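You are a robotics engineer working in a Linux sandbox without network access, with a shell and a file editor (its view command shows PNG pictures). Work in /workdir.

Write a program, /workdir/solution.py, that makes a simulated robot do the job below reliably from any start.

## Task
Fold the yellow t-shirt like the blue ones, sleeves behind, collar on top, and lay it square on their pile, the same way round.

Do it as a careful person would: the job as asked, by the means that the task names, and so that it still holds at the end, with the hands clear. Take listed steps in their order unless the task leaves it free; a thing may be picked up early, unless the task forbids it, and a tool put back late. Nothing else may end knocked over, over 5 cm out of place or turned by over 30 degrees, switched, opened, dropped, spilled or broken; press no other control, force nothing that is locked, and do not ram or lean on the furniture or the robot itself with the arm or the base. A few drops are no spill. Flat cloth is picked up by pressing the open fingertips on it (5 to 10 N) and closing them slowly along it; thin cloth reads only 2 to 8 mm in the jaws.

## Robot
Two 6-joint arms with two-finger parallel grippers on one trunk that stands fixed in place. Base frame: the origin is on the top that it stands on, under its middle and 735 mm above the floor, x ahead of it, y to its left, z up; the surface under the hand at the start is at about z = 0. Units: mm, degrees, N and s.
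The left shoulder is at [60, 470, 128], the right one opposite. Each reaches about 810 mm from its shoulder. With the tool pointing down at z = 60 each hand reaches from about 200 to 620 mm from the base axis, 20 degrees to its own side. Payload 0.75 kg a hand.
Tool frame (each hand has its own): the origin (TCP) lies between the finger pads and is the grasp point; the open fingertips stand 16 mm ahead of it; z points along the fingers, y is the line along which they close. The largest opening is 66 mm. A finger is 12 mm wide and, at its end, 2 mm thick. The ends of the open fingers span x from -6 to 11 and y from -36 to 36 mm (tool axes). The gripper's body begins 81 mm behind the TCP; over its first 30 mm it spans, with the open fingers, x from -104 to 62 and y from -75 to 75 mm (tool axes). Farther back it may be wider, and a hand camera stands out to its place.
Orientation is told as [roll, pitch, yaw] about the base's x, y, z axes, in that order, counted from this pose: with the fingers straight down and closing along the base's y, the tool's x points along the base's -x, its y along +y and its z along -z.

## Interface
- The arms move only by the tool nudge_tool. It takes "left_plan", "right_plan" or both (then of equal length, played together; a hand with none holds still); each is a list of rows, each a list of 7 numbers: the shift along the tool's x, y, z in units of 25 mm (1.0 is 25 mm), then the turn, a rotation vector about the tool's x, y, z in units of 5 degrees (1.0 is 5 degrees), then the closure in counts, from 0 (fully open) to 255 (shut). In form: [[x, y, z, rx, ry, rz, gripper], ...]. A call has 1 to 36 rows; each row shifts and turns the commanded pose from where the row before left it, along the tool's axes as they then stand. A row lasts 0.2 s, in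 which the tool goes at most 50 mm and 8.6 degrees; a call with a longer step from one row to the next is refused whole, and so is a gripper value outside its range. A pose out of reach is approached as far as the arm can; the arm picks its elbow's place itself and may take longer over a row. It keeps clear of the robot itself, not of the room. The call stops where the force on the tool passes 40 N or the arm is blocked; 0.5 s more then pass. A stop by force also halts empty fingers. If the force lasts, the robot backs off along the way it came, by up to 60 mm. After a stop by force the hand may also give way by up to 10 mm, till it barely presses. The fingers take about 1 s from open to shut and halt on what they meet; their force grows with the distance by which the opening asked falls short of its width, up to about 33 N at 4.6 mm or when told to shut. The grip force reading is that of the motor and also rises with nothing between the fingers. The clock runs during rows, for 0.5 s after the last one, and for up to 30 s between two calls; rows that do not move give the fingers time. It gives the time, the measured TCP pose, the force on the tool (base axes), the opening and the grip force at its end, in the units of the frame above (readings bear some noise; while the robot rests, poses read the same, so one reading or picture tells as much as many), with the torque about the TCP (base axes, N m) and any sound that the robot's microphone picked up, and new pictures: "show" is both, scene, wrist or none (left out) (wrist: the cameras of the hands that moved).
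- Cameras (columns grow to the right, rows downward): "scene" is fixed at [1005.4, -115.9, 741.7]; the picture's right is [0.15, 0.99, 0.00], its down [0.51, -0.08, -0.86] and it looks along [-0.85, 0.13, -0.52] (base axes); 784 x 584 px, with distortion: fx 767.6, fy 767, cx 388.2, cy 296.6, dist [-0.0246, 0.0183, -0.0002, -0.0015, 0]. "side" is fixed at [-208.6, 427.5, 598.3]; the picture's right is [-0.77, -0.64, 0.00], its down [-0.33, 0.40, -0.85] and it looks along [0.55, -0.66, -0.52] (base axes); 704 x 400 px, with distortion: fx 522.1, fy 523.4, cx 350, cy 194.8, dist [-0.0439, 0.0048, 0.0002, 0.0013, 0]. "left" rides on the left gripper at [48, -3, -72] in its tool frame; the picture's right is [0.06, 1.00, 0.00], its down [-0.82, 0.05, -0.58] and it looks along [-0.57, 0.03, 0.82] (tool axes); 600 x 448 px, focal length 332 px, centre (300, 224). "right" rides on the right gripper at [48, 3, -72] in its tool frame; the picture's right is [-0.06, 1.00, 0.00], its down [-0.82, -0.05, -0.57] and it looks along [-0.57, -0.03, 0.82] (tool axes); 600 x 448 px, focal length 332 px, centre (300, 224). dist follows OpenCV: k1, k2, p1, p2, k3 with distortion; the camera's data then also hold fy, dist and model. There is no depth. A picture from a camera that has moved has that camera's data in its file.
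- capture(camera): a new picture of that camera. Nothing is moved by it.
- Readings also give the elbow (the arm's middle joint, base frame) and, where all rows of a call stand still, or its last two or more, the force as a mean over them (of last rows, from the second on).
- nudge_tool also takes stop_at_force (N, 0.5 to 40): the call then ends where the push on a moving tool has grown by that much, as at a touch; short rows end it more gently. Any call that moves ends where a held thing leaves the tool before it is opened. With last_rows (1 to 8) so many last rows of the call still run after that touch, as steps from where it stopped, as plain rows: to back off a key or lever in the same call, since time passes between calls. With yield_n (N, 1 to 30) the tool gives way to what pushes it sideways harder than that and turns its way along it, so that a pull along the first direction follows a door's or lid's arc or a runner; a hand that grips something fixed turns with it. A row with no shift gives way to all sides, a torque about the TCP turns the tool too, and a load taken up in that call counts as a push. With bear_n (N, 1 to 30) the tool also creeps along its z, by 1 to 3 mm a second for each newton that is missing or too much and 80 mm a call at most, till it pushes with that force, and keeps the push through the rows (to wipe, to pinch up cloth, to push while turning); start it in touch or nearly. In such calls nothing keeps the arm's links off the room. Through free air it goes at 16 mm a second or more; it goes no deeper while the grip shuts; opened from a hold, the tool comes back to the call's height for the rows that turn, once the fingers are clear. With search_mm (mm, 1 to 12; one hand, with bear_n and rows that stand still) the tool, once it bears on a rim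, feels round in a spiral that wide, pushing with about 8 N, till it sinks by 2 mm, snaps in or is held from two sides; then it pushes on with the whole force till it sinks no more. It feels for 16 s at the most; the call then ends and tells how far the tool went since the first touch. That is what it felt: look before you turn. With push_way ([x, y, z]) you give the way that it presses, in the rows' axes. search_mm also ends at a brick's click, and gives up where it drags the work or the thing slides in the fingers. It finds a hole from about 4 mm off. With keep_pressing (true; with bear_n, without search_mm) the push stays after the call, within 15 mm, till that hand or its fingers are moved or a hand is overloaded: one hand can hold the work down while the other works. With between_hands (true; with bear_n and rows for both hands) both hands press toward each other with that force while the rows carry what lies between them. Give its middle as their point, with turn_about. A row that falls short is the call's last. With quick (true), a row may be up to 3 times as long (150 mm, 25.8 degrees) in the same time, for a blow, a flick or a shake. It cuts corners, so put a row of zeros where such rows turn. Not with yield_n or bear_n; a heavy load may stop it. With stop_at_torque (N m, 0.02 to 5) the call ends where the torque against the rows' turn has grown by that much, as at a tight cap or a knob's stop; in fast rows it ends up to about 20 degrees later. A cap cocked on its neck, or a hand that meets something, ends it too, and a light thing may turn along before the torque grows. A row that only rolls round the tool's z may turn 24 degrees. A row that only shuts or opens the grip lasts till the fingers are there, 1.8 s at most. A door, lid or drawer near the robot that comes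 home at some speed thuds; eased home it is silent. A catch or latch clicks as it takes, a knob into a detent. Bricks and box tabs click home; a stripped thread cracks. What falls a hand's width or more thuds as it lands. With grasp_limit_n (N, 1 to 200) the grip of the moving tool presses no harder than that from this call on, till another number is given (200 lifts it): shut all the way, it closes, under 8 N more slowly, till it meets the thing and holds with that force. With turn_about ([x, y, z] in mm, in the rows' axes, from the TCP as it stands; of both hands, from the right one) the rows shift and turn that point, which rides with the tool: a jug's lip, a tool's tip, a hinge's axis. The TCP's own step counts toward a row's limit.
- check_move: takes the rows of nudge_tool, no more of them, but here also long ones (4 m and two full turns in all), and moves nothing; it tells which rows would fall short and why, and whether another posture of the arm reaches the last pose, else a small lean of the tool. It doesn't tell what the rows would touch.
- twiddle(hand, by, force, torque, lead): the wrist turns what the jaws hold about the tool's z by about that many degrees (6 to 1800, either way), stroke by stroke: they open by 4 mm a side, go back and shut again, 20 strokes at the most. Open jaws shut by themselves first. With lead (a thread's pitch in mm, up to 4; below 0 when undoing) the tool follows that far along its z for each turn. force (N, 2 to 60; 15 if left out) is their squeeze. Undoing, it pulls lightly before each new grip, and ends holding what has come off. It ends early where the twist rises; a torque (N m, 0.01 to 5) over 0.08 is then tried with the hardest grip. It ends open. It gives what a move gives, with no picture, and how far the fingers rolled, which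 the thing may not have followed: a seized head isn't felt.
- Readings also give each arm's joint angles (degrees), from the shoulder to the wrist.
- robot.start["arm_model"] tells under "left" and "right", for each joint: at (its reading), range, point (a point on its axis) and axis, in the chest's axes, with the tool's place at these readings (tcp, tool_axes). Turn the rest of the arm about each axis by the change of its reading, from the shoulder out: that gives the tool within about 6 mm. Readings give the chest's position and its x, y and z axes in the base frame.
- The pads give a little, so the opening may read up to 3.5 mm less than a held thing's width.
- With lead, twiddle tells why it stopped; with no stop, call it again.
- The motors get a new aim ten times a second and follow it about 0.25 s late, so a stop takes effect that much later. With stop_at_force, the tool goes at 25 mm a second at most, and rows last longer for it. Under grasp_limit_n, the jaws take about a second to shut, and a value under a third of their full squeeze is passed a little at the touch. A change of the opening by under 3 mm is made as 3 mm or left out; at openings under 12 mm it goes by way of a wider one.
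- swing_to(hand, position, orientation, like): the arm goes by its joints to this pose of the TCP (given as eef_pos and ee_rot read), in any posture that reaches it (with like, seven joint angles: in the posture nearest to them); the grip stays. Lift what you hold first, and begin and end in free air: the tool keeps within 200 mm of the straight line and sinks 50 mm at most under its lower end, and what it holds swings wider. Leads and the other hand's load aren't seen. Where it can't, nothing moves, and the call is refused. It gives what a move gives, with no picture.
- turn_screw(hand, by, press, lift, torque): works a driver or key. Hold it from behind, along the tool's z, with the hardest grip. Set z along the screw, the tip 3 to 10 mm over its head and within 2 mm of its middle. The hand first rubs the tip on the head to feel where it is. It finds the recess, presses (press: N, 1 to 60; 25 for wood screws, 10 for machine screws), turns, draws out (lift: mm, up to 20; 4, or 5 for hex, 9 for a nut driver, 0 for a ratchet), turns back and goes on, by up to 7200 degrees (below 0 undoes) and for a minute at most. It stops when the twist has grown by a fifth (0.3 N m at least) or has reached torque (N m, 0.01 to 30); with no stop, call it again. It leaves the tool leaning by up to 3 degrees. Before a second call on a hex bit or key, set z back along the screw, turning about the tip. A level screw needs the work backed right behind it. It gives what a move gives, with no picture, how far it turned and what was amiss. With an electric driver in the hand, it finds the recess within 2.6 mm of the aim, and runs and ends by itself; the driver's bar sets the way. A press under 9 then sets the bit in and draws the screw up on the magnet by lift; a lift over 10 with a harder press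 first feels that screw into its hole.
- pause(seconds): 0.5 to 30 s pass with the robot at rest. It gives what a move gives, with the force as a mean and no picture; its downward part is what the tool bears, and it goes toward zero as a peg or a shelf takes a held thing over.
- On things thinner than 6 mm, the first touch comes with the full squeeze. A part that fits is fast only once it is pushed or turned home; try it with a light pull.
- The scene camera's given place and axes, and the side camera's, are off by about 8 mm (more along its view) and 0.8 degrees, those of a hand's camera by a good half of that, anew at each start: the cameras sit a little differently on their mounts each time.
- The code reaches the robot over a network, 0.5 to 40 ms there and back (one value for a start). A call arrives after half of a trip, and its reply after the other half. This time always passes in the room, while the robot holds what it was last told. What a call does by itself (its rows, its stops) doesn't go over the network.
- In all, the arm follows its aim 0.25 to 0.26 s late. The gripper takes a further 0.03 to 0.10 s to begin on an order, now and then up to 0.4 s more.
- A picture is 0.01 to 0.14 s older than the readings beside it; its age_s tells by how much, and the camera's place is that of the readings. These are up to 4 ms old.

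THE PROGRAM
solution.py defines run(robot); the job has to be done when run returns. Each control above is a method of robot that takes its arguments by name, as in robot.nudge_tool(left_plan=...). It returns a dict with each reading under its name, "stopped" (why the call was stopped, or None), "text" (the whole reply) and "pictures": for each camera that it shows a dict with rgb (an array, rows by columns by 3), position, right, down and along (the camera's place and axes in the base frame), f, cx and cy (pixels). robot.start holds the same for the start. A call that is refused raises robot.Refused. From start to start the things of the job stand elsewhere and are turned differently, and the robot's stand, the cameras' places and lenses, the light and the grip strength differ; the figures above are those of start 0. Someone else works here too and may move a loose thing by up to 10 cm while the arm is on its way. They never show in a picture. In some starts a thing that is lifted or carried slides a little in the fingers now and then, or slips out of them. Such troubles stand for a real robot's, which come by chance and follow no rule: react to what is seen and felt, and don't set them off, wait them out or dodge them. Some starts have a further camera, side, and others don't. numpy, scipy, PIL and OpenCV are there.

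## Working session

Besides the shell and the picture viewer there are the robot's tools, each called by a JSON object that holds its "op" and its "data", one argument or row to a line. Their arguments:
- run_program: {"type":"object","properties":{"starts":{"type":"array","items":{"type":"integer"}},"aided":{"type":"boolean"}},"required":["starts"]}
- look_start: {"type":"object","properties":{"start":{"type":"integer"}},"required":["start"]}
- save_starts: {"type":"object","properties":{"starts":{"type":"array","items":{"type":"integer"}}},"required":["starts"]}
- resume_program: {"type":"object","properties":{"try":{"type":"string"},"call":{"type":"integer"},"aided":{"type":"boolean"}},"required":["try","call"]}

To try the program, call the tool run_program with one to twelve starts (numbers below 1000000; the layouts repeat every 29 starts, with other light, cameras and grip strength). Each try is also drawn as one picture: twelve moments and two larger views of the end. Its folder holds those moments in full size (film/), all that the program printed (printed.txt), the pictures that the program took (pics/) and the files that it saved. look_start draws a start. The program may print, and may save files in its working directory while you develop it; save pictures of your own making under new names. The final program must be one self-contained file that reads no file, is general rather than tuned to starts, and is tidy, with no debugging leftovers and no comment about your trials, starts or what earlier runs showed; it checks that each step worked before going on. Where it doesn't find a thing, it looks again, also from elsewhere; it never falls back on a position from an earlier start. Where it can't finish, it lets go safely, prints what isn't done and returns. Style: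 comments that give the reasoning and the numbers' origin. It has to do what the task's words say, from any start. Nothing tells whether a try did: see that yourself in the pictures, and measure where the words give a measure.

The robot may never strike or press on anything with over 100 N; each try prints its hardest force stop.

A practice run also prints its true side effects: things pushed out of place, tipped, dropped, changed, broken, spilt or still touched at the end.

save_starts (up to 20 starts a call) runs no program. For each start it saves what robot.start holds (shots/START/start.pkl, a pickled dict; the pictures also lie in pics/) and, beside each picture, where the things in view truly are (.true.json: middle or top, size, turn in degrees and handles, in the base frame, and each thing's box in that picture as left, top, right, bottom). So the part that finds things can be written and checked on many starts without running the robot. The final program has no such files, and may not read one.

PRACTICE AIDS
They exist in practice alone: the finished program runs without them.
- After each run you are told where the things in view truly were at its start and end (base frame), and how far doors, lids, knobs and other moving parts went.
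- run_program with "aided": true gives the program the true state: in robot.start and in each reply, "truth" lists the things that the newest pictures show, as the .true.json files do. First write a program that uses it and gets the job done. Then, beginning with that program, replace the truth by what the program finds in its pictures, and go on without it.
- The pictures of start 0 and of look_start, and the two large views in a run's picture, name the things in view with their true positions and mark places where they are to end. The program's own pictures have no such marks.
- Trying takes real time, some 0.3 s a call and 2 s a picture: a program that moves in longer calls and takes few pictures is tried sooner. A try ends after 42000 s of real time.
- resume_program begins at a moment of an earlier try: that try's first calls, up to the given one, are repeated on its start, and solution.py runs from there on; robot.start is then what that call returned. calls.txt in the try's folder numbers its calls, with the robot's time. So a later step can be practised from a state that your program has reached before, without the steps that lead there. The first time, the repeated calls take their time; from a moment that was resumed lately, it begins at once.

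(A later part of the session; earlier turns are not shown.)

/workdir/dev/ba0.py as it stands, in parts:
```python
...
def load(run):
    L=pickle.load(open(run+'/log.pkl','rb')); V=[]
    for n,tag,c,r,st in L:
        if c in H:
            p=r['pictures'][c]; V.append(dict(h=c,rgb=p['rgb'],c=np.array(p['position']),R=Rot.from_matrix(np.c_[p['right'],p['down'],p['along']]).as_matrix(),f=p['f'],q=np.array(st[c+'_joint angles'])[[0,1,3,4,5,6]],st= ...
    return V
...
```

```bash
cd /workdir && cat dev/harness.py dev/e14.py dev/ed.py dev/brief.sh dev/mk.sh dev/show.py dev/load.py dev/nominal.py dev/nomall.sh; cat /tmp/t.py
```

```text
# ---- development harness
import os, pickle, time, re, sys
T0=time.time()
START=int(re.search(r'start(\d+)',os.getcwd()).group(1)) if re.search(r'start(\d+)',os.getcwd()) else -1
def log(*a):
    with open('log.txt','a') as f: print(*a,file=f)
np.set_printoptions(precision=1,suppress=True,linewidth=200)
class Spy:
    def __init__(s,robot): s.r=robot; s.start=robot.start; s.Refused=robot.Refused; s.n=0; s.truth=robot.start.get('truth'); s.t=0
    def __getattr__(s,name):
        def f(**kw):
            t=time.time(); r=getattr(s.r,name)(**kw); s.n+=1
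            if r.get('truth'): s.truth=r['truth']
            if name!='capture':
                hs=[h for h in HANDS if h+'_plan' in kw]
                odd=[x[:150] for x in r['text'].split('\n') if not re.match(r'(stops so far|t:|left_|right_|chest|(left|right) joints allow)',x)]
                log(f"  c{s.n} t={r['t']} (+{r['t']-s.t:.1f} sim, {time.time()-t:.0f} real)",len(kw.get(hs[0]+'_plan')) if hs else name,{k:v for k,v in kw.items() if 'plan' not in k} or '',*[f"{h[0]}:{np.round(r[h+'_eef_pos']).astype(int).tolist()} F{np.round(r[h+'_ft_force']).astype(int).tolist()} w{r[h+'_width']}" for h in hs],odd or '')
                s.t=r['t']
            return r
        return f
def shirt_truth(robot):
    return ([t for t in robot.truth or [] if 'yellow' in t['name']] or [None])[0]
def save_top(name,colour):
    cv2.imwrite(name+'.jpg',np.clip(colour[::-1,::-1,::-1]*215,0,255).astype(np.uint8))
def snap(robot,tag,cams=('scene','side')):
    for c in cams:
        r=robot.capture(camera=c); cv2.imwrite(f's{robot.n:03d}_{tag}_{c}.jpg',np.asarray(r['pictures'][c]['rgb'])[...,::-1])
    t=shirt_truth(robot)
    log(tag,'call',robot.n,{k:t[k] for k in ('own_corners','neck','lies_open','top_z')} if t else '')
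def dump(name,obj):
    pickle.dump(obj,open(name+'.pkl','wb'))
def vdump(name,views): dump(name,[{k:x for k,x in v.__dict__.items() if k not in('colour','printed','shirt','blue','cloth')} for v in views])
def vload(name):
    out=[]
    for d in pickle.load(open(name,'rb')):
        v=View.__new__(View); v.__dict__.update(d); mark_colours(v); out.append(v)
    return out
def setup(robot,fresh=False):
    robot=Spy(robot); arms=Arms(robot); eyes=Eyes(arms); f=f'/workdir/cal/{START}.pkl'
    if os.path.exists(f) and not fresh:
        arms.zero_error,arms.mount_error,eyes.fingers=pickle.load(open(f,'rb'))
        arms.closure={h:0 if arms.width(h)>20 else 255 for h in HANDS}
    else:
        t=time.process_time(); views=eyes.calibrate(); log('calib',len(views),time.process_time()-t,arms.zero_error,arms.mount_error)
        os.makedirs('/workdir/cal',exist_ok=True); pickle.dump((arms.zero_error,arms.mount_error,eyes.fingers),open(f,'wb')); vdump('calviews',views)
    return robot,arms,eyes
import traceback
def instrument(robot):
    look,plan,unlike,pinch,let_go=Bench.look,Bench.plan,Bench.unlike,Bench.pinch,Bench.let_go; n=[0]; G=globals()
    def look2(s,height=4.0,views=None):
        views=views or s.eyes.survey(); n[0]+=1; stage=sys._getframe(1).f_code.co_name
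        if stage=='until_done': stage=sys._getframe(2).f_code.co_name
        vdump(f'v_{n[0]:02d}_{stage}',views); look(s,height,views); b=Block(s.mask); t=shirt_truth(robot)
        log('LOOK',n[0],stage,'call',robot.n,'area',round(area(s.mask)/100),'print',round(area(s.printed)/100),'block',round(b.width),round(b.length),b.reach.round(),round(b.fill,2),t and [np.int32(t['corners']).tolist(),np.int32(t['neck']).tolist(),t['top_z']])
    def pinch2(s,p,*a):
        log('PLAN',round(p.cost),{h:w[0,:2].round() for h,w in p.stops.items()})
        try: pinch(s,p,*a)
        finally: log('PINCH',*[f"{h[0]} w{s.arms.width(h)} tip{tips(s.arms)[h].round()} tilt{np.degrees(np.arcsin(s.arms.pose(h)[1][2,:2])).round()} el{s.arms.joints(h)[2]:.0f}" for h in p.paths])
    def unlike2(s,h,xy): r=unlike(s,h,xy); log('UNLIKE',round(r,2)); return r
    def let_go2(s): log('TROUBLE',repr(sys.exc_info()[1]),[f.name for f in traceback.extract_tb(sys.exc_info()[2])]); let_go(s)
    Bench.look,Bench.unlike,Bench.pinch,Bench.let_go=look2,unlike2,pinch2,let_go2
    def wrap(name,show):
        f=G[name]
        def g(*a,**k): t=time.process_time(); r=f(*a,**k); log(name.upper(),show(r),f'({time.process_time()-t:.1f}s)'); return r
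        G[name]=g
    fr=lambda f:f'{f.origin.round()} {bearing(f.v):.0f}'
    wrap('fit_flat',lambda r:f'{fr(r[0])} {r[1]:.1f}'); wrap('pull_taut',round); wrap('laying',lambda r:f'{fr(r[0])} from {r[1]["left"][0][:2].round()}'); wrap('loose_ends',lambda r:np.round(r).tolist())
    wrap('pushing_plan',lambda r:f'{list(r[0].paths)} cost {r[0].cost:.0f} to {fr(r[1])}'); wrap('turning_plan',lambda r:round(r[0].cost))
    fp=Bench.find_pile
    def fp2(s,views,*a):
        fp(s,views,*a)
        if len(views)==3: log('FOUND',fr(s.table.pile.frame),'TRUE',blue(robot))
    Bench.find_pile=fp2
def cached_bench(robot):
    robot,arms,eyes=setup(robot); instrument(robot); b=Bench(robot); b.arms,b.eyes=arms,eyes
    views=eyes.survey(); close=eyes.inspect(Pile(views).frame.origin); vdump('v_pile',close); b.table=Table(table_limits(views),Pile(close)); p=b.table.pile
    log('PILE',p.frame.origin.round(),round(bearing(p.frame.v)),p.width,p.length,p.height,b.table.limits.tolist()); return robot,b
def blue(robot):
    return [(np.int32(t['centre']).tolist(),round(near_bearing(t['yaw']+90,0))) for t in robot.truth or [] if 'blue' in t['name']]
def true_result(robot):
    t=shirt_truth(robot); b=[x for x in robot.truth or [] if 'blue' in x['name']]
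    if not t or not b: return
    b=max(b,key=lambda x:x['centre'][2]); F=Frame(b['centre'][:2],heading(b['yaw']+90))
    log('TRUTH in pile frame',{k:np.int32(np.c_[F.local(np.reshape(t[k],(-1,3))[:,:2]),np.reshape(t[k],(-1,3))[:,2]]).tolist() for k in('corners','own_corners','neck','centre') if k in t},{k:t[k] for k in t if k in('size','top_z','lies_open','yaw')})
def measure(robot,bench,tag):
    P=bench.table.pile; views=bench.eyes.inspect(P.frame.origin); vdump('v_'+tag,views); m=footprint(views,'shirt',P.height+18); b=Block(m,P.frame.v); L=P.frame.local(rim(m))
    log('MEASURE',tag,'call',robot.n,'off',P.frame.local(b.frame.origin).round(),round(near_bearing(bearing(b.frame.v)-bearing(P.frame.v),0)),'core',round(b.width),round(b.length),'box',L.min(0).round(),L.max(0).round(),'fill',round(b.fill,2)); true_result(robot); snap(robot,tag,('scene',))
def run(robot):
    robot,bench=cached_bench(robot); home=bench.table.pile.frame; log('TRUE',blue(robot))
    try:
        make_room(bench)
        frame=open_out(bench)
        for side in (-1,1): frame=fold_side(bench,frame,side)
        fold_in_half(bench,frame.v)
        stack(bench,frame.v)
        measure(robot,bench,'laid')
        before=bench.table.pile.frame
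        log('BACK',bring_back(bench,True))
        if before is not bench.table.pile.frame: measure(robot,bench,'back')
    except Exception: log(traceback.format_exc())
A,B,C,D,E,F,G,H=('/workdir/src/'+n+'.py' for n in('a_arm','b_see','c_move','d_grip','e_spread','f_fold','g_pile','h_run'))
def sub(f,a,b,n=1):
    s=open(f).read(); assert s.count(a)==n,(f,a,s.count(a)); open(f,'w').write(s.replace(a,b))
def between(f,a,b,new):
    s=open(f).read(); i=s.index(a); j=s.index(b,i) if b else len(s); open(f,'w').write(s[:i]+new+s[j:])
#!/bin/bash
# brief.sh RUN "starts" [regex of LOOK stages]
cd /workdir; for s in $2; do echo == $s; grep -v "^  c" runs/$1_start$s/log.txt | grep -vE "^(UNLIKE|  File|    |Traceback|TRUE|LAYING|PILE|LOOSE_ENDS \[\] )" | sed -E "s/\[\[\[.*//; s/\([0-9.]*s\)//; s/array//g; s/ area [0-9]+//; s/ block ([0-9]+) ([0-9]+) .*\] / \1x\2 /; s/^PLAN ([0-9]+).*/P\1/; s/TROUBLE Trouble\('(.*)'\).*/!\1/; s/FIT_FLAT/fit/; s/LOOSE_ENDS/ends/; s/PULL_TAUT/taut/; s/PINCH //; s/\.0\b//g; s/\.( |\])/\1/g; s/ +/ /g; s/\[ /[/g; s/ el[0-9]+//g; s/tip//g; s/tilt/t/g; s/ call / c/; s/print/pr/; s/TURNING_PLAN/TP/; s/PUSHING_PLAN/PUSH/" | awk '/^(LOOK|MEASURE)/{printf "\n"} {printf "%s| ", $0}' | sed 's/^LOOK //' | grep -E "${3:-.}" | cut -c1-${4:-260}; done
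#!/bin/bash
cd /workdir; cat src/[a-y]_*.py dev/harness.py "$@" > solution.py; python3 -m py_compile solution.py && date
import sys; sys.path.insert(0,'/workdir/dev')
from zoom import *
# show.py W COLS files... ; file[:size[:height]] for pkl, or jpg
w,cols=int(sys.argv[1]),int(sys.argv[2]); ims=[]
for a in sys.argv[3:]:
    a,*o=a.split(':')
    for f in sorted(glob.glob(a)) or [None]:
        if f is None: im=np.zeros((w,w,3),np.uint8)
        elif f.endswith('pkl'):
            try: im=zoom(f,int(o[0]) if o else 400,float(o[1]) if len(o)>1 else 5)
            except Exception as e: print(f,e); im=np.zeros((w,w,3),np.uint8)
        else:
            im=cv2.imread(f); h0,w0=im.shape[:2]; im=im[:,(w0-h0)//2:(w0+h0)//2].copy() if not o else im[int(o[1]):int(o[1])+int(o[2]),int(o[0]):int(o[0])+int(o[2])].copy()
            im=cv2.resize(im,(w,w)); cv2.putText(im,f.split('_start')[1][:-4],(4,14),0,.5,(0,0,255),2)
        ims.append(cv2.resize(im,(w,w),interpolation=cv2.INTER_AREA if w<im.shape[0] else cv2.INTER_CUBIC))
while len(ims)%cols: ims.append(ims[0]*0)
cv2.imwrite('/workdir/view/a.jpg',np.vstack([np.hstack(ims[i:i+cols]) for i in range(0,len(ims),cols)]),[1,88])
import glob,os,sys
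_src=''.join(open(f).read() for f in sorted(glob.glob('/workdir/src/[a-y]_*.py')))+open('/workdir/dev/harness.py').read()
open('/workdir/dev/_all.py','w').write(_src)
sys.path.insert(0,'/workdir/dev')
from _all import *
from mont import mont
def log(*a): print(*a)
import _all; _all.log=log

import json
def start_truth(s):
    out={}
    for f in sorted(glob.glob(f'/workdir/shots/{s%29}/pics/*.true.json')):
        for t in json.load(open(f))['things']:
            if 'yellow' in t['name']: out['shirt']=t
            elif 'blue' in t['name'] and t['centre'][2]>25: out['pile']=t
    return out
"""Kinematic check of the whole job on synthetic outlines, for all layouts."""
import sys; sys.path.insert(0,'/workdir/dev')
from load import *
import _all as A, types
def poly(frame,pts):
    m=np.zeros(MAP_POINTS.shape[:2],np.uint8); cv2.fillPoly(m,[np.int32(np.rint(cells(frame.place(pts))))],1); return m>0
def rect(w,l): return [(-w/2,-l/2),(w/2,-l/2),(w/2,l/2),(-w/2,l/2)]
def pile_at(frame):
    p=Pile.__new__(Pile); p.frame=frame; p.width,p.length,p.height=189.,225.,36.
    p.mask=poly(p.frame,rect(174,206)); return p
def true_table(s):
    t=start_truth(s).get('pile',{'centre':[175,125],'yaw':90}); p=pile_at(Frame(t['centre'][:2],heading(t['yaw']+90)))
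    lim=np.array([[-200,-580],[504,680]] if t['centre'][1]>0 else [[-54,-676],[600,600]],float)
    for f in glob.glob(f'/workdir/runs/*_start*/log.txt'):
        if int(re.search(r'start(\d+)',f).group(1))%29==s:
            m=re.search(r'PILE .*(\[\[.*\]\])',open(f).read())
            if m: lim=np.array(eval(m.group(1)))
    return Table(lim,p)
HALF=[(155,0),(155,250),(200,260),(220,345),(125,395),(50,430)]
def shirt(frame,folded):
    pts=[]
    for side in (1,-1):
        h=[(62,0),(85,400),(50,430)] if side in folded else HALF
        pts+=[(side*u,v) for u,v in (h if side>0 else h[::-1])]
    return poly(frame,pts)
class B(Bench):
    def __init__(s,table): s.table=table; s.costs=[]; s.next=None; s.arms=None
    def set(s,m): s.mask=m; s.outline=rim(m); s.printed=m&False
    def pinch(s,plan,*a): s.costs.append(f"{''.join(h[0] for h in plan.paths)}{plan.cost:.0f}"); s.last=plan
    def lay_down(s,*a): raise StopIteration
def tryit(f,*a):
    try: f(*a)
    except StopIteration: pass
A.travel=lambda *a:0; Plan.settle=lambda *a:0
LAST=[]
Plan.follow=lambda s,*a,**k:LAST.append(s)
fr=lambda f:f'({f.origin[0]:.0f},{f.origin[1]:.0f},{bearing(f.v):.0f})'
if __name__=='__main__':
  for s in map(int,sys.argv[1:]):
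    T=true_table(s); b=B(T); fw=0 if T.pile.frame.v[0]<0 else 180; home=T.pile.frame
    S=laying(T,300,415,np.arange(-50,51,10)+fw,True)[0]; F=Frame(S.place((0,-25)),S.v)
    b.set(poly(Frame(F.place((0,325)),F.v),rect(180,210))); room=np.minimum(free_room(MAP_POINTS),signed_distance(b.mask)); out=[]; f=home
    import time; t0=time.time(); packet=b.mask
    for by_hem,w in ((True,300),(False,420)):
        A.pull_taut=lambda *a:1/0
        try: hang_and_lay(b,[(F.place((-140,250)),0.),(F.place((140,250)),0.)],34,(np.arange(-50,51,10)+(fw if by_hem else np.array([[0],[180]]))).ravel(),by_hem)
        except (ZeroDivisionError,StopIteration): pass
    b.set(shirt(F,()))
    try: spread_sleeves(b,F,24)
    except ZeroDivisionError: pass
    tryit(fold_side,b,F,-1); b.set(shirt(F,(-1,))); tryit(fold_side,b,F,1); b.set(shirt(F,(-1,1))); tryit(fold_in_half,b,F.v); b.set(packet); out+=b.costs+['|']
    def P(room,judge):
        plan,f=pushing_plan(b,room,judge); out.append(f'>{list(plan.paths)[0][0]}{plan.cost:.0f}>'); b.table=Table(T.limits,pile_at(f)); return f
    try:
        for k in range(5):
            c=laying_cost(f.origin,bearing(f.v)); pc=turning_plan(b,Block(b.mask,F.v),24)[0].cost; out.append(f'{fr(f)} p{pc:.0f}')
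            if pc<160+60*k: break
            f=P(room,laying_cost)
        out.append('|')
        for k in range(6):
            if distance_from(home)(f.origin,bearing(f.v))<5.5: break
            f=P(free_room(MAP_POINTS),distance_from(home))
    except Trouble as e: out.append(str(e))
    print(f'{s:2d} lay {fr(S)}',*out,flush=True)
cd /workdir; export OMP_NUM_THREADS=1 OPENBLAS_NUM_THREADS=1; (python3 ${1:-dev/nominal.py} $(seq 0 2 28) > /tmp/n0.txt 2>&1 & sleep 1; python3 ${1:-dev/nominal.py} $(seq 1 2 27) > /tmp/n1.txt 2>&1; wait); sort -n -s /tmp/n0.txt /tmp/n1.txt
import sys; sys.path.insert(0,'/workdir/dev')
from fake import *
import types,glob
for S in map(int,sys.argv[1:]):
    d=f'/tmp/000_start{S}'; os.makedirs(d,exist_ok=True); os.chdir(d); open('log.txt','w')
    M=types.ModuleType('M'); exec(open('/workdir/solution.py').read(),M.__dict__)
    r=f'/workdir/runs/019_start{S}/'
    seq=sorted(glob.glob(r+'v_[0-9]*.pkl')); seq=[f for f in seq if any(k in f for k in ('open_out','fold_side','fold_in_half'))]; seq=seq[:1]+seq
    it=iter(seq+seq[-1:]*19)
    M.Eyes.survey=lambda s:M.vload(next(it)); M.Eyes.inspect=lambda s,xy:M.vload(r+'v_pile.pkl'); M.vdump=lambda *a:0; M.Bench.unlike=lambda *a:0
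    M.run(Fake(S)); os.system('grep -v "^  c" log.txt | cut -c1-170 | tail -32')
```

```bash
cd /workdir && ls runs | grep -E "^02[0-9]" | tr '\n' ' '; echo; ls runs/022_start11; bash dev/brief.sh 022 "4 11 6" . 240
```

```text
020_start0 020_start1 020_start11 020_start13 020_start15 020_start19 020_start24 020_start4 021_start0 021_start1 022_start0 022_start1 022_start10 022_start11 022_start13 022_start19 022_start20 022_start26 022_start3 022_start4 022_start8 022_start9 023_start0 023_start10 023_start11 023_start13 023_start15 023_start19 023_start2 023_start20 023_start22 023_start3 023_start4 023_start6 
calls.txt
film
film.png
log.txt
pics
printed.txt
s202_laid_scene.jpg
s287_back_scene.jpg
solution.py
v_01_open_out.pkl
v_02_open_out.pkl
v_03_open_out.pkl
v_04_open_out.pkl
v_05_fold_side.pkl
v_06_fold_side.pkl
v_07_fold_in_half.pkl
v_back.pkl
v_laid.pkl
v_pile.pkl
== 4
1 open_out c18 pr 42 141x180 0.71 | fit [165 218] -46 112.5 | LAY_SPOT [150 -15] 0 | P50| r w2.2 [397 -2 5] t[-15 -0] l w4.3 [274 159 7] t[-8 0]| taut 423 | LAY_SPOT [150 -15] 0 | 
2 open_out c46 pr 49 260x304 0.73 | fit [308 178] -115 34 | LAY_SPOT [110 0] 0 | P63| l w3.7 [377 125 7] t[-0 0] r w2.2 [365 -117 2] t[-0 -0]| taut 292 | LAY_SPOT [110 0] 0 | 
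3 open_out c68 pr 0 295x408 0.8 | fit [92 3] -0 7.7 | ends [[-159, 316], [-144, 29]] | P105| r w3.1 [120 152 5] t[-0 8] l w7.1 [406 157 10] t[-1 -1]| 
4 fold_side c88 pr 0 215x433 0.76 | fit [87 7] -1 5.2 | ends [[182, 309], [147, 25]] | P82| l w4 [110 -143 6] t[7 -8] r w2.5 [391 -177 2] t[-0 0]| 
5 fold_side c108 pr 0 156x429 0.8 | fit [87 24] -3 2.1 | P359| r w1.6 [88 -20 8] t[34 -20] l w0 [93 37 7] t[25 -0]| !a pinch came up empty| 
6 fold_in_half c127 pr 0 162x421 0.8 | P239| l w1.9 [105 42 14] t[-47 -11] r w2.8 [90 -14 8] t[16 -15]| 
7 fold_in_half c148 pr 0 182x205 0.9 | TP 47321 | PUSH ['left'] cost 4 to [302 418] 172 | FOUND [304 414] 159 TRUE [([290, 428, 31], 160), ([287, 425, 10], 160)]| TP 27493 | PUSH ['left'] cost 2 to [209 171] 159 | FOUND [209 177] 160 TRUE [
MEASURE laid c195 off [-10 -21] 0 core 195 223 box [-111 -136] [92 104] fill 0.9| TRUTH in pile frame {'corners': [[-100, -121, 48], [86, -129, 50], [86, 74, 48], [-99, 88, 53]], 'own_corners': [[-22, 55, 47], [5, 9, 67], [-3, 26, 56], [-18
MEASURE back c278 off [4 0] -1 core 189 220 box [-96 -114] [102 124] fill 0.9| TRUTH in pile frame {'corners': [[-105, -114, 53], [86, -129, 49], [85, 73, 48], [-101, 94, 44]], 'own_corners': [[-21, 55, 46], [5, 10, 67], [-3, 25, 55], [-18,
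== 11
1 open_out c18 pr 67 155x189 0.73 | fit [95 53] -29 109.8 | LAY_SPOT [150 -15] 0 | P49| l w4.3 [211 33 4] t[-0 -1] r w3.4 [383 -97 2] t[-15 -0]| taut 438 | LAY_SPOT [120 0] 0 | 
2 open_out c45 pr 48 267x318 0.71 | fit [270 -188] 110 30.4 | LAY_SPOT [110 0] 0 | P63| l w2.7 [337 134 3] t[-0 0] r w2.5 [363 -122 0] t[-0 -0]| taut 307 | LAY_SPOT [110 0] 0 | 
3 open_out c67 pr 0 296x413 0.82 | fit [88 -10] 2 9 | LAY_SPOT [110 0] 0 | P64| l w4.6 [107 110 4] t[-1 0] r w2.9 [109 -147 2] t[7 -0]| taut 302 | LAY_SPOT [110 0] 0 | 
4 open_out c91 pr 0 299x410 0.82 | fit [93 3] 0 7.8 | ends [[-175, 304], [-150, 23]] | P133| r w2.5 [114 156 3] t[7 15] l w3.1 [396 176 3] t[-0 -1]| 
5 fold_side c110 pr 0 221x428 0.88 | fit [87 1] 0 4.9 | ends [[149, 284], [148, 25]] | P102| r w3.3 [373 -144 0] t[-1 0] l w2.2 [114 -150 5] t[0 8]| 
6 fold_side c130 pr 0 149x434 0.81 | fit [88 15] -2 3 | P127| l w1.9 [102 70 6] t[25 -0] r w1.9 [97 -28 7] t[-25 -1]| 
7 fold_in_half c151 pr 0 171x203 0.84 | TP 20192 | PUSH ['left'] cost 2 to [292 312] 169 | FOUND [301 309] -173 TRUE [([300, 308, 31], -174), ([297, 306, 10], -176)]| TP 8960 | PUSH ['left'] cost 2 to [316 211] -169 | FOUND [315 217] -168 T
MEASURE laid c201 off [4 -14] -2 core 171 238 box [-100 -135] [103 111] fill 0.82| TRUTH in pile frame {'corners': [[-42, 110, 56], [-77, -134, 53], [75, -119, 46], [95, 75, 43]], 'own_corners': [[-43, -8, 44], [46, 7, 44], [0, 50, 47], [-2
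MEASURE back c286 off [-1 -3] 1 core 171 239 box [-105 -128] [93 123] fill 0.83| TRUTH in pile frame {'corners': [[-45, 107, 56], [-77, -134, 62], [78, -119, 44], [94, 76, 44]], 'own_corners': [[-44, -10, 43], [46, 7, 44], [0, 48, 47], [-21
== 6grep: runs/022_start6/log.txt: No such file or directory
```

```bash
cd /workdir && cat dev/zoom.py dev/fake.py; python3 - <<'E'
import json
print(json.dumps(json.load(open('/workdir/shots/0/pics/000_scene.true.json')),indent=None)[:2500])
E
```

```text
import sys; sys.path.insert(0,'/workdir/dev')
from load import *
# zoom.py W COLS size height files...: 1 mm top views about the shirt, 50 mm ticks
def zoom(f,size,height):
    vs=vload(f); m=footprint(vs,'shirt',height); c=MAP_POINTS[m].mean(0).round(-1)
    g=np.arange(size/2,-size/2,-1.); P=np.stack(np.broadcast_arrays(c[0]+g[:,None],c[1]+g[None,:]),-1)
    col=np.zeros(P.shape[:2]+(3,),np.float32); best=np.zeros(P.shape[:2])
    for v in vs:
        laid,q=project(v,v.colour,height,P); col[q>best]=laid[q>best]; best=np.maximum(best,q)
    im=np.ascontiguousarray(np.clip(col[...,::-1]*215,0,255).astype(np.uint8))
    for a in range(0,size,50):
        for b in range(0,size,50): cv2.circle(im,(a,b),1,(255,0,0),-1)
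    cv2.putText(im,f.split('_start')[1].replace('.pkl','')+' '+str(c),(4,22),0,.7,(0,0,255),2); return im
if __name__=='__main__':
    fs=[f for a in sys.argv[5:] for f in sorted(glob.glob(a))]; w=int(sys.argv[1]); cols=int(sys.argv[2])
    ims=[cv2.resize(zoom(f,int(sys.argv[3]),float(sys.argv[4])),(w,w),interpolation=cv2.INTER_AREA if w<int(sys.argv[3]) else cv2.INTER_CUBIC) for f in fs]
    while len(ims)%cols: ims.append(ims[0]*0)
    cv2.imwrite('/workdir/view/a.jpg',np.vstack([np.hstack(ims[i:i+cols]) for i in range(0,len(ims),cols)]),[1,88])
"""Dry run of solution.py: a kinematic stand-in robot that replays saved views."""
import sys; sys.path.insert(0,'/workdir/dev')
import os,pickle,numpy as np,runpy
from scipy.spatial.transform import Rotation
class Fake:
    class Refused(Exception): pass
    def __init__(s,start):
        s.start=pickle.load(open(f'/workdir/shots/{start%29}/start.pkl','rb')); s.st=dict(s.start); s.st.update(stopped=None,text='',t=0)
    def nudge_tool(s,**kw):
        st=dict(s.st); D=np.diag([-1.,1,-1])
        for h in ('left','right'):
            if h+'_plan' not in kw: continue
            assert 1<=len(kw[h+'_plan'])<=36
            p=np.array(st[h+'_eef_pos'],float); R=Rotation.from_euler('xyz',st[h+'_ee_rot'],degrees=True).as_matrix()@D
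            for r in kw[h+'_plan']:
                assert np.linalg.norm(r[:3])<=2*(3 if kw.get('quick') else 1) and np.linalg.norm(r[3:6])*5<=8.6*(3 if kw.get('quick') else 1),r
                p=p+R@r[:3]*25; R=R@Rotation.from_rotvec(np.array(r[3:6])*5,degrees=True).as_matrix(); st['t']+=.2/len([k for k in kw if 'plan' in k])
            st[h+'_eef_pos']=p; st[h+'_ee_rot']=Rotation.from_matrix(R@D).as_euler('xyz',degrees=True); st[h+'_width']=max(3.0,round(66*(1-r[6]/255),1))
        st['t']=round(st['t']+.5,1); s.st=st; return st
    def capture(s,camera): return {**s.st,'pictures':s.start['pictures']}
{"time_s": 0.0, "things": [{"name": "yellow t-shirt", "centre": [210.0, -41.0, 31.0], "corners": [[102.0, 21.0, 19.0], [125.0, -75.0, 74.0], [295.0, -135.0, 2.0], [287.0, 30.0, 5.0]], "top_z": 101.0, "own_corners": [[180.0, -57.0, 8.0], [206.0, -60.0, 1.0], [280.0, -119.0, 1.0], [169.0, 54.0, 2.0]], "lies_open": 0.21, "neck": [251.0, -18.0, 2.0], "box": [284, 384, 425, 521]}, {"name": "folded blue t-shirt", "centre": [271.0, -322.0, 31.0], "size": [189.0, 229.0, 21.0], "yaw": -55.0, "tilt": 0, "foot_top_z": [21.0, 42.0], "box": [39, 435, 236, 595]}, {"name": "folded blue t-shirt", "centre": [274.0, -322.0, 10.0], "size": [189.0, 229.0, 21.0], "yaw": -56.0, "tilt": 0, "foot_top_z": [0.0, 21.0], "box": [42, 505, 237, 597]}]}
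```

```bash
cd /workdir && python3 dev/show.py 330 4 runs/022_start4/v_03*.pkl:520 runs/022_start4/v_05*.pkl:520 runs/022_start4/v_07*.pkl:300:12 runs/022_start4/v_laid.pkl:300:55 runs/022_start11/v_04*.pkl:520 runs/022_start11/v_06*.pkl:520 runs/022_start11/v_07*.pkl:300:12 runs/022_start11/v_laid.pkl:300:55 runs/023_start11/v_03*.pkl:520 runs/023_start3/v_03*.pkl:520 runs/023_start3/v_laid.pkl:300:55 runs/023_start11/v_laid.pkl:300:55
```

```text
(no output)
```

View /workdir/view/a.jpg

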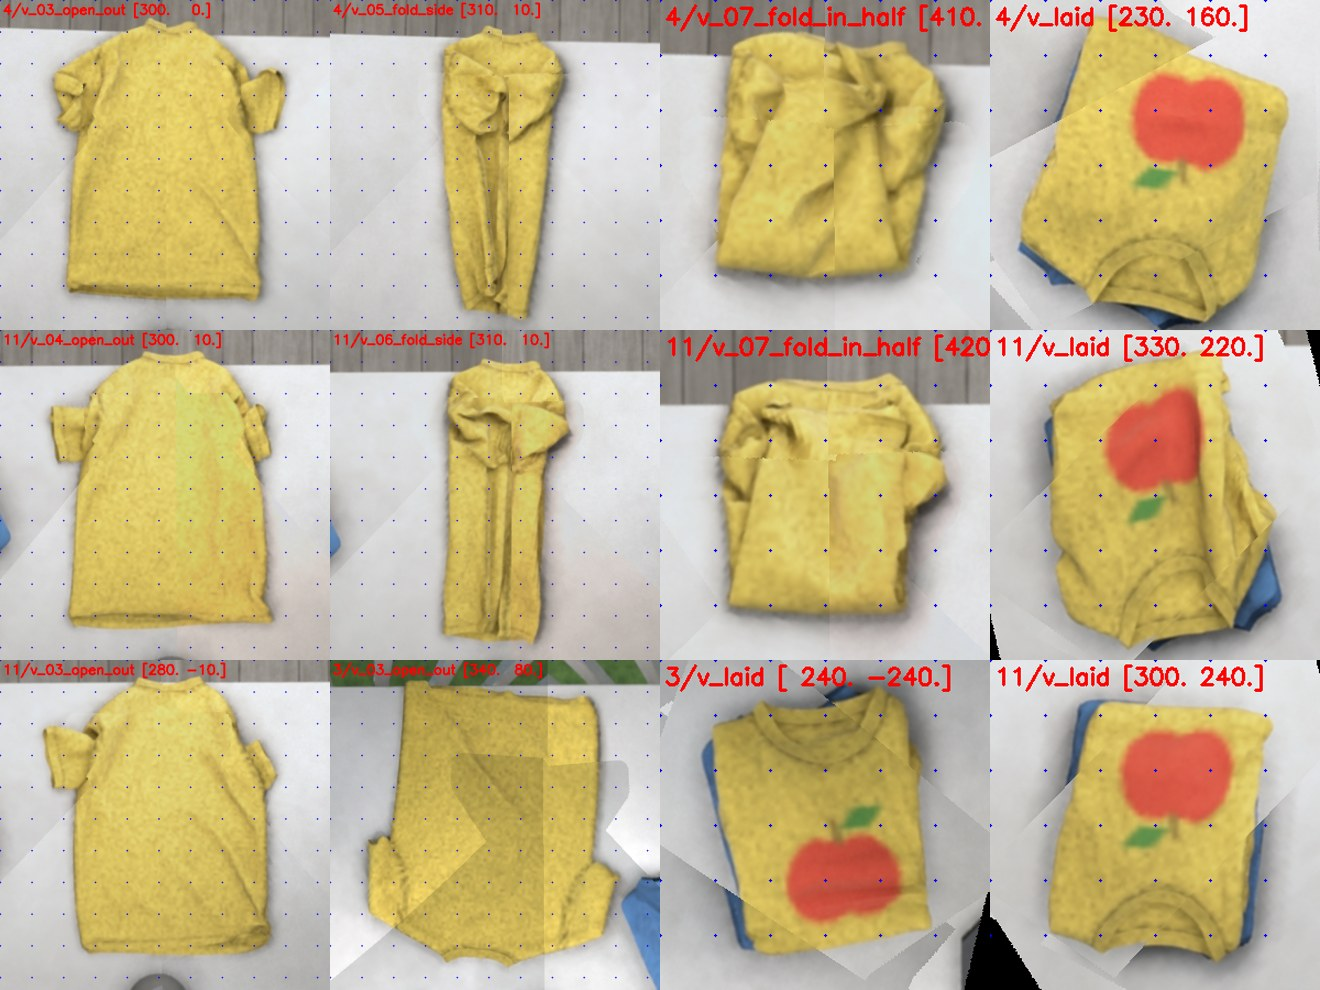

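```bash
cd /workdir && args=""; for s in 0 13 6 19; do d=runs/023_start$s; a=$(ls $d/v_*fold_side.pkl | tail -1); o=$(ls $d/v_*open_out.pkl | tail -1); b=$(ls $d/v_*fold_in_half.pkl | tail -1); args="$args $o:520 $a:520 $b:300:12 $d/v_laid.pkl:300:55"; done; python3 dev/show.py 320 4 $args
```

```text
(no output)
```

View /workdir/view/a.jpg

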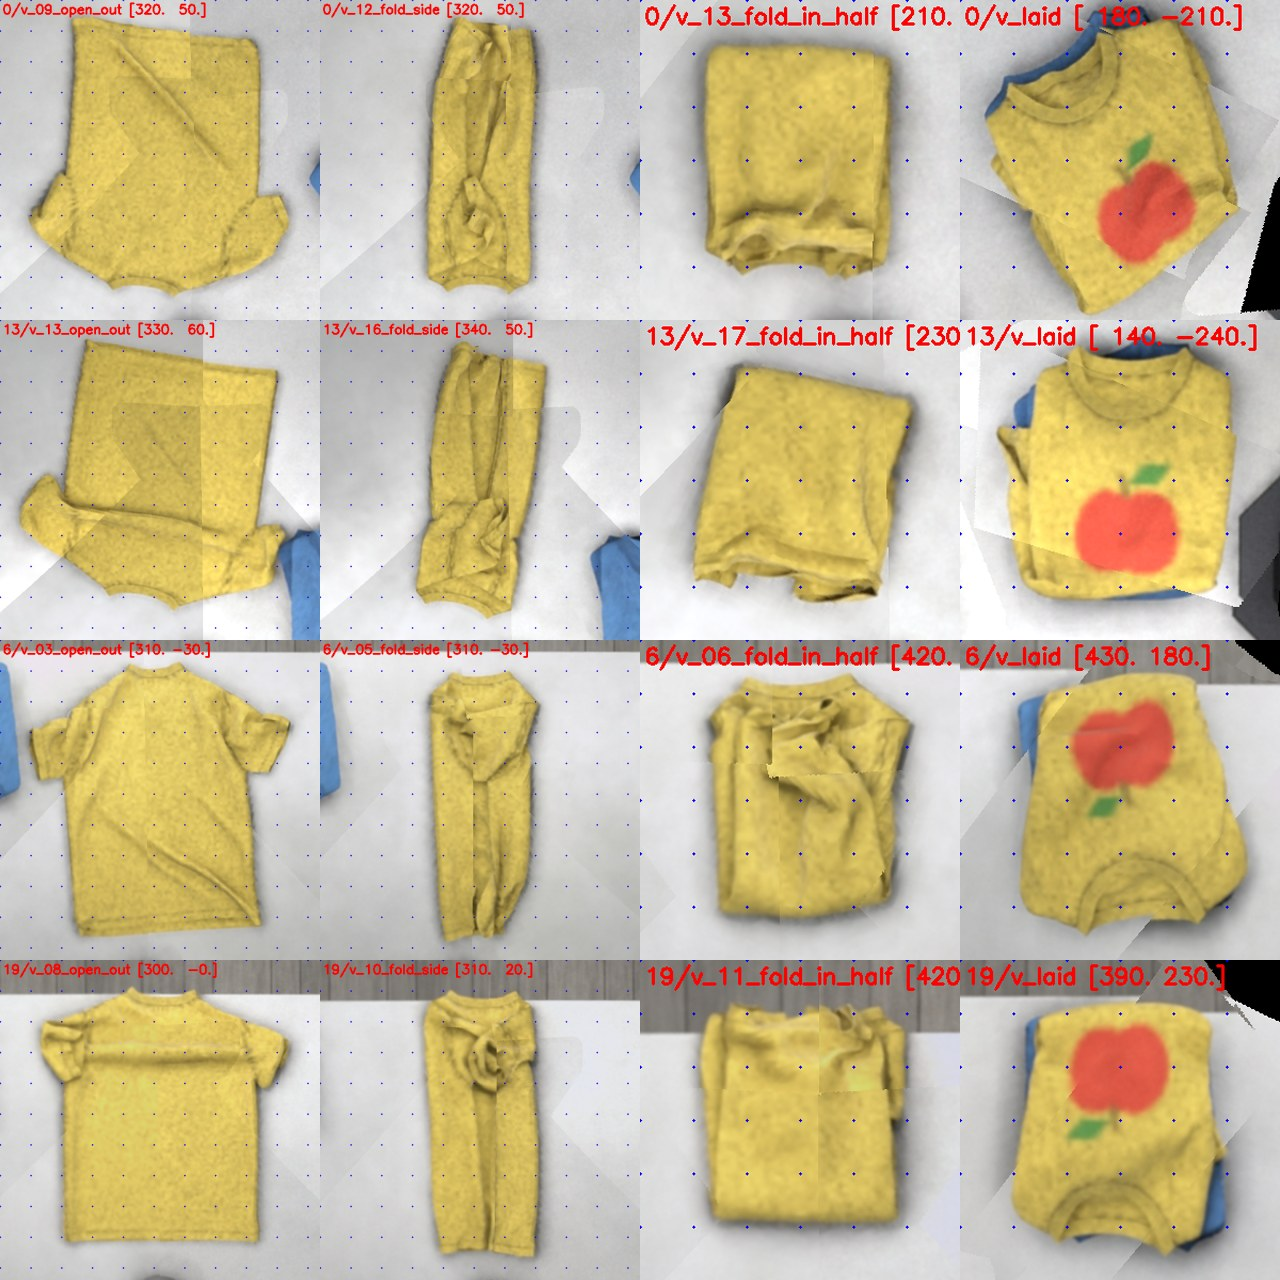

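```bash
cd /workdir && for s in 0 13 19; do echo == $s; awk '/TURNING_PLAN/{buf=""} {buf=buf"\n"$0} /^MEASURE laid/{print buf; exit}' runs/023_start$s/log.txt | grep -v UNLIKE | cut -c1-230; done; echo == 2; grep -n -B3 -A2 -E "stopped|passed" runs/023_start2/log.txt | cut -c1-300 | tail -32; grep -E "^(PUSH|FOUND)" runs/023_start2/log.txt | cut -c1-160
```

```text
== 0

TURNING_PLAN 98 (1.3s)
PLAN 98 {'right': array([295., -17.]), 'left': array([300., 112.])}
  c305 t=540.3 (+4.5 sim, 2 real) 12  l:[302, 116, 129] F[1, -1, 5] w65.7 r:[295, -23, 138] F[0, 0, 3] w66.0 
  c308 t=541.6 (+1.3 sim, 5 real) 3  l:[298, 115, 49] F[1, -2, 5] w43.7 r:[292, -23, 49] F[1, 0, 3] w44.0 
  c309 t=542.3 (+0.7 sim, 10 real) 1  l:[298, 115, 27] F[1, -2, 5] w43.7 r:[291, -23, 29] F[0, 1, 4] w44.0 
  c310 t=543.1 (+0.8 sim, 14 real) 1  l:[300, 114, 24] F[1, 1, 17] w44.3 r:[290, -20, 20] F[1, 0, 8] w43.7 
  c311 t=544.0 (+0.9 sim, 17 real) 2 {'bear_n': 7.0} l:[300, 114, 24] F[2, -3, 12] w44.0 r:[291, -20, 20] F[0, -3, 10] w44.0 
  c312 t=545.6 (+1.6 sim, 25 real) 1 {'bear_n': 7.0} l:[298, 113, 24] F[2, -5, 12] w7.8 r:[289, -18, 20] F[-3, -5, 13] w5.9 
PINCH l w7.8 tip[300. 108.  14.] tilt[-25.   0.] el116 r w5.9 tip[294. -12.   8.] tilt[25. -0.] el98
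  c313 t=553.5 (+7.9 sim, 113 real) 36  l:[122, -159, 73] F[2, 5, 3] w7.1 r:[173, -287, 94] F[0, 9, 0] w5.3 
  c314 t=554.2 (+0.7 sim, 11 real) 1  l:[111, -172, 64] F[3, 12, 7] w7.1 r:[155, -300, 80] F[1, 8, -1] w5.6 
  c315 t=554.9 (+0.7 sim, 13 real) 1  l:[90, -181, 65] F[4, 11, 3] w7.1 r:[154, -300, 81] F[0, 9, -2] w5.3 
  c316 t=555.6 (+0.7 sim, 14 real) 1  l:[88, -181, 66] F[4, 10, 0] w7.4 r:[154, -301, 82] F[-4, 10, 0] w5.3 
  c317 t=557.6 (+2.0 sim, 30 real) 1  l:[94, -181, 66] F[0, 7, -2] w22.0 r:[157, -304, 81] F[1, 4, 0] w22.3 ["left hand out of reach, approached as far as the arm can: row 1 (row 1: the arm can't take that pose from this posture; 
  c318 t=559.5 (+1.9 sim, 22 real) 7  l:[31, -188, 150] F[2, -20, 0] w22.0 r:[144, -310, 178] F[1, 1, -3] w22.3 
  c319 t=565.6 (+6.1 sim, 4 real) 27  l:[341, 400, 334] F[6, -2, 5] w66.0 r:[326, -272, 372] F[-5, -6, -8] w66.0 
  c321 t=570.6 (+5.0 sim, 3 real) 22  l:[339, 393, 332] F[2, 0, 1] w66.0 r:[183, -194, 358] F[6, 7, 5] w66.0 
  c323 t=571.9 (+1.3 sim, 1 real) 4  l:[340, 391, 338] F[-5, 2, -8] w66.0 r:[52, -135, 359] F[0, 2, -3] w66.0 
MEASURE laid call 324 off [  2. -19.] -2 core 197 206 box [-102. -126.] [112.  94.] fill 0.86
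== 13

TURNING_PLAN 119 (1.6s)
PLAN 119 {'right': array([297., -14.]), 'left': array([320., 114.])}
  c364 t=637.0 (+5.4 sim, 3 real) 15  l:[319, 122, 130] F[1, -1, 4] w65.7 r:[289, -20, 133] F[1, 1, 4] w65.9 
  c367 t=638.3 (+1.3 sim, 2 real) 3  l:[318, 119, 52] F[1, 0, 4] w43.9 r:[292, -17, 52] F[0, 2, 4] w44.1 
  c368 t=639.2 (+0.9 sim, 7 real) 1  l:[319, 120, 30] F[1, -3, 2] w43.9 r:[289, -19, 32] F[0, 2, 4] w44.1 
  c369 t=639.9 (+0.7 sim, 7 real) 1  l:[319, 120, 23] F[1, 0, 7] w43.9 r:[289, -17, 25] F[1, 2, 9] w44.1 
  c370 t=640.8 (+0.9 sim, 10 real) 2 {'bear_n': 7.0} l:[320, 120, 23] F[0, 1, 10] w43.9 r:[289, -16, 25] F[-1, -2, 11] w44.1 
  c371 t=646.4 (+5.6 sim, 66 real) 1 {'bear_n': 7.0} l:[322, 120, 23] F[-1, 2, 11] w7.8 r:[289, -16, 24] F[-5, -7, 11] w6.9 
PINCH l w7.8 tip[323. 112.   8.] tilt[16. -1.] el105 r w6.9 tip[297. -10.   9.] tilt[-35.  -0.] el108
  c372 t=654.1 (+7.7 sim, 67 real) 36  l:[248, -157, 235] F[4, -14, 2] w6.5 r:[255, -303, 268] F[3, 8, 5] w6.3 
  c373 t=659.0 (+4.9 sim, 51 real) 22  l:[78, -161, 63] F[5, -15, 5] w7.1 r:[59, -303, 81] F[3, -1, 2] w4.8 
  c374 t=659.8 (+0.8 sim, 11 real) 1  l:[60, -159, 65] F[4, -13, -1] w7.1 r:[53, -301, 80] F[4, -1, -1] w4.8 
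  c375 t=660.5 (+0.7 sim, 10 real) 1  l:[58, -158, 67] F[2, -13, -3] w6.7 r:[52, -300, 82] F[0, 2, -4] w4.8 
  c376 t=661.8 (+1.3 sim, 14 real) 1  l:[47, -157, 66] F[2, -14, -3] w21.8 r:[52, -299, 82] F[-1, 1, 1] w21.8 
  c377 t=663.9 (+2.1 sim, 11 real) 8  l:[52, -160, 170] F[0, -1, -6] w21.8 r:[50, -312, 181] F[4, -2, -4] w21.8 
  c378 t=668.4 (+4.5 sim, 3 real) 19  l:[336, 400, 334] F[7, -2, 4] w65.5 r:[281, -295, 369] F[-4, -6, -9] w65.7 
  c380 t=673.4 (+5.0 sim, 3 real) 22  l:[332, 398, 333] F[1, 0, -5] w65.5 r:[129, -236, 365] F[6, 5, 4] w65.7 
  c382 t=674.9 (+1.5 sim, 1 real) 5  l:[333, 396, 339] F[0, 0, -5] w65.5 r:[-7, -199, 365] F[0, -8, -7] w65.7 
MEASURE laid call 383 off [ 2. -0.] -2 core 196 207 box [-103. -110.] [107. 114.] fill 0.88
== 19

TURNING_PLAN 130 (1.9s)
PLAN 130 {'left': array([340.,  83.]), 'right': array([340., -51.])}
  c263 t=475.3 (+9.5 sim, 7 real) 33  l:[341, 86, 146] F[2, -1, 4] w65.7 r:[340, -58, 130] F[-6, -8, -1] w65.7 
  c266 t=476.7 (+1.4 sim, 1 real) 3  l:[339, 82, 59] F[1, -1, 4] w43.7 r:[344, -52, 63] F[1, 1, 4] w43.7 
  c267 t=477.4 (+0.7 sim, 7 real) 1  l:[339, 84, 39] F[0, -1, 5] w43.7 r:[345, -56, 34] F[2, 1, 3] w43.7 
  c268 t=478.2 (+0.8 sim, 14 real) 1  l:[340, 85, 27] F[1, -2, 6] w43.4 r:[345, -55, 28] F[0, 0, 7] w43.4 
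  c269 t=479.1 (+0.9 sim, 22 real) 2 {'bear_n': 7.0} l:[340, 84, 25] F[-1, 0, 7] w43.4 r:[345, -55, 27] F[-1, -2, 10] w43.4 
  c270 t=480.4 (+1.3 sim, 35 real) 1 {'bear_n': 7.0} l:[343, 85, 25] F[-1, 2, 10] w6.5 r:[345, -54, 28] F[-2, -3, 10] w7.1 
PINCH l w6.5 tip[343.  83.   3.] tilt[16. -1.] el98 r w7.1 tip[342. -48.   9.] tilt[25.  0.] el98
  c271 t=488.3 (+7.9 sim, 189 real) 36  l:[334, 297, 191] F[-9, 2, -4] w6.2 r:[340, 146, 167] F[8, 17, 1] w6.2 
  c272 t=491.9 (+3.6 sim, 104 real) 15  l:[463, 298, 76] F[-1, 0, 4] w5.9 r:[454, 155, 72] F[-14, -11, 8] w6.2 
  c273 t=492.8 (+0.9 sim, 26 real) 1  l:[466, 299, 76] F[4, -4, 2] w5.9 r:[466, 150, 72] F[-14, -9, 7] w6.2 
  c274 t=493.6 (+0.8 sim, 17 real) 1  l:[468, 301, 76] F[8, -6, 0] w5.9 r:[468, 149, 72] F[-11, -4, 5] w6.2 
  c275 t=495.7 (+2.1 sim, 49 real) 1  l:[466, 295, 77] F[-4, 0, 0] w22.0 r:[504, 123, 69] F[-2, -2, 4] w22.3 
  c276 t=497.6 (+1.9 sim, 35 real) 7  l:[482, 317, 176] F[5, -1, -2] w22.0 r:[491, 142, 150] F[16, 16, -4] w22.3 
  c277 t=502.6 (+5.0 sim, 4 real) 22  l:[286, 108, 372] F[-8, 9, -11] w66.0 r:[326, -396, 346] F[5, 1, 6] w66.0 
  c279 t=504.0 (+1.4 sim, 1 real) 4  l:[376, 211, 372] F[1, -2, 4] w66.0 r:[332, -394, 340] F[-5, -1, -8] w66.0 
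  c281 t=510.2 (+6.2 sim, 5 real) 28  l:[479, 345, 357] F[7, -2, 2] w66.0 r:[339, -392, 342] F[-6, -2, -8] w66.0 
MEASURE laid call 282 off [ 7. -7.] -8 core 169 213 box [ -90. -117.] [107. 111.] fill 0.84
== 2
353-PUSHING_PLAN ['left'] cost 184 to [210.  90.] -175 (0.8s)
354-  c362 t=600.7 (+4.0 sim, 2 real) 11  l:[196, 374, 152] F[6, -2, 3] w65.9 
355-  c363 t=603.6 (+2.9 sim, 22 real) 12  l:[193, 366, 34] F[-13, 16, 24] w66.1 
356:  c364 t=604.5 (+0.9 sim, 19 real) 1  l:[196, 361, 34] F[5, -3, 2] w66.1 ['stopped in row 1 (left hand): the force on the tool passed its limit at 40 N (the readings are from after the stop); the commanded pose is now the mea']
357-  c365 t=605.4 (+0.9 sim, 11 real) 1  l:[196, 361, 33] F[3, -3, 10] w66.1 
358:  c366 t=609.8 (+4.4 sim, 49 real) 20  l:[180, 239, 20] F[-1, 0, 0] w65.9 ['stopped in row 20 (left hand): the force on the tool passed its limit at 55 N (the readings are from after the stop); the commanded pose is now the me']
359-TROUBLE Trouble('a hand could not follow its path') ['push', 'follow']
360-  c367 t=611.2 (+1.4 sim, 11 real) 4  l:[177, 244, 148] F[2, 0, -5] w65.9 
PUSHING_PLAN ['right'] cost 2 to [201. 255.] 180 (0.9s)
FOUND [209. 233.] 176 TRUE [([199, 237, 31], 176), ([196, 240, 10], 176)]
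FOUND [211. 240.] 175 TRUE [([201, 243, 31], 174), ([197, 244, 10], 175)]
PUSHING_PLAN ['left'] cost 184 to [210.  90.] -175 (0.8s)
FOUND [229. 138.] -169 TRUE [([220, 127, 31], -171), ([217, 137, 10], -172)]
```

```bash
cd /workdir && grep -h -E "^  c.*\['" runs/02[0-3]_start*/log.txt | sed -E "s/.*\['/'/" | sed -E 's/[0-9]+(\.[0-9]+)?/N/g' | cut -c1-150 | sort | uniq -c | sort -rn | head -20; grep -B4 -A1 "hand on the" runs/023_start15/log.txt | cut -c1-420
```

```text
      2 'stopped in row N (right hand): the force on the tool passed its limit at N N (the readings are from after the stop); the commanded pose is now the me
      2 'stopped in row N (left hand): the force on the tool passed its limit at N N (the readings are from after the stop); the commanded pose is now the mea
      1 'stopped in row N (right hand): the force on the tool passed its limit at N N (the readings are from after the stop); the commanded pose is now the m'
      1 'stopped in row N (left hand): the held thing left the tool; the commanded pose is now the measured one']
      1 'stopped in row N (left hand): the force on the tool passed its limit at N N (the readings are from after the stop); the commanded pose is now the me'
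      1 'stopped in row N (left hand): the force on the tool passed its limit at N N (the readings are from after the stop) (hand on the other arm); the comm'
      1 'right hand out of reach, approached as far as the arm can: row N (row N: the arm is stretched; short by N mm and N degrees)']
PINCH l w0.0 tip[ 117. -212.    6.] tilt[35. -7.] el33 r w2.8 tip[ 378. -213.    6.] tilt[ 0. -0.] el104
TROUBLE Trouble('a pinch came up empty') ['open_out', 'hang_and_lay', 'pinch2', 'pinch']
  c125 t=244.4 (+1.5 sim, 18 real) 1  l:[124, -209, 18] F[1, 5, 2] w24.6 r:[378, -220, 19] F[1, -1, 12] w24.4 
  c126 t=245.6 (+1.2 sim, 12 real) 3  r:[375, -220, 106] F[0, 0, -6] w24.8 
  c127 t=249.5 (+3.9 sim, 16 real) 36  l:[200, -118, 171] F[-5, 16, -5] w65.8 r:[334, -163, 236] F[0, 0, 4] w66.0 ['stopped in row 17 (left hand): the force on the tool passed its limit at 40 N (the readings are from after the stop) (hand on the other arm); the comm']
Traceback (most recent call last):
```

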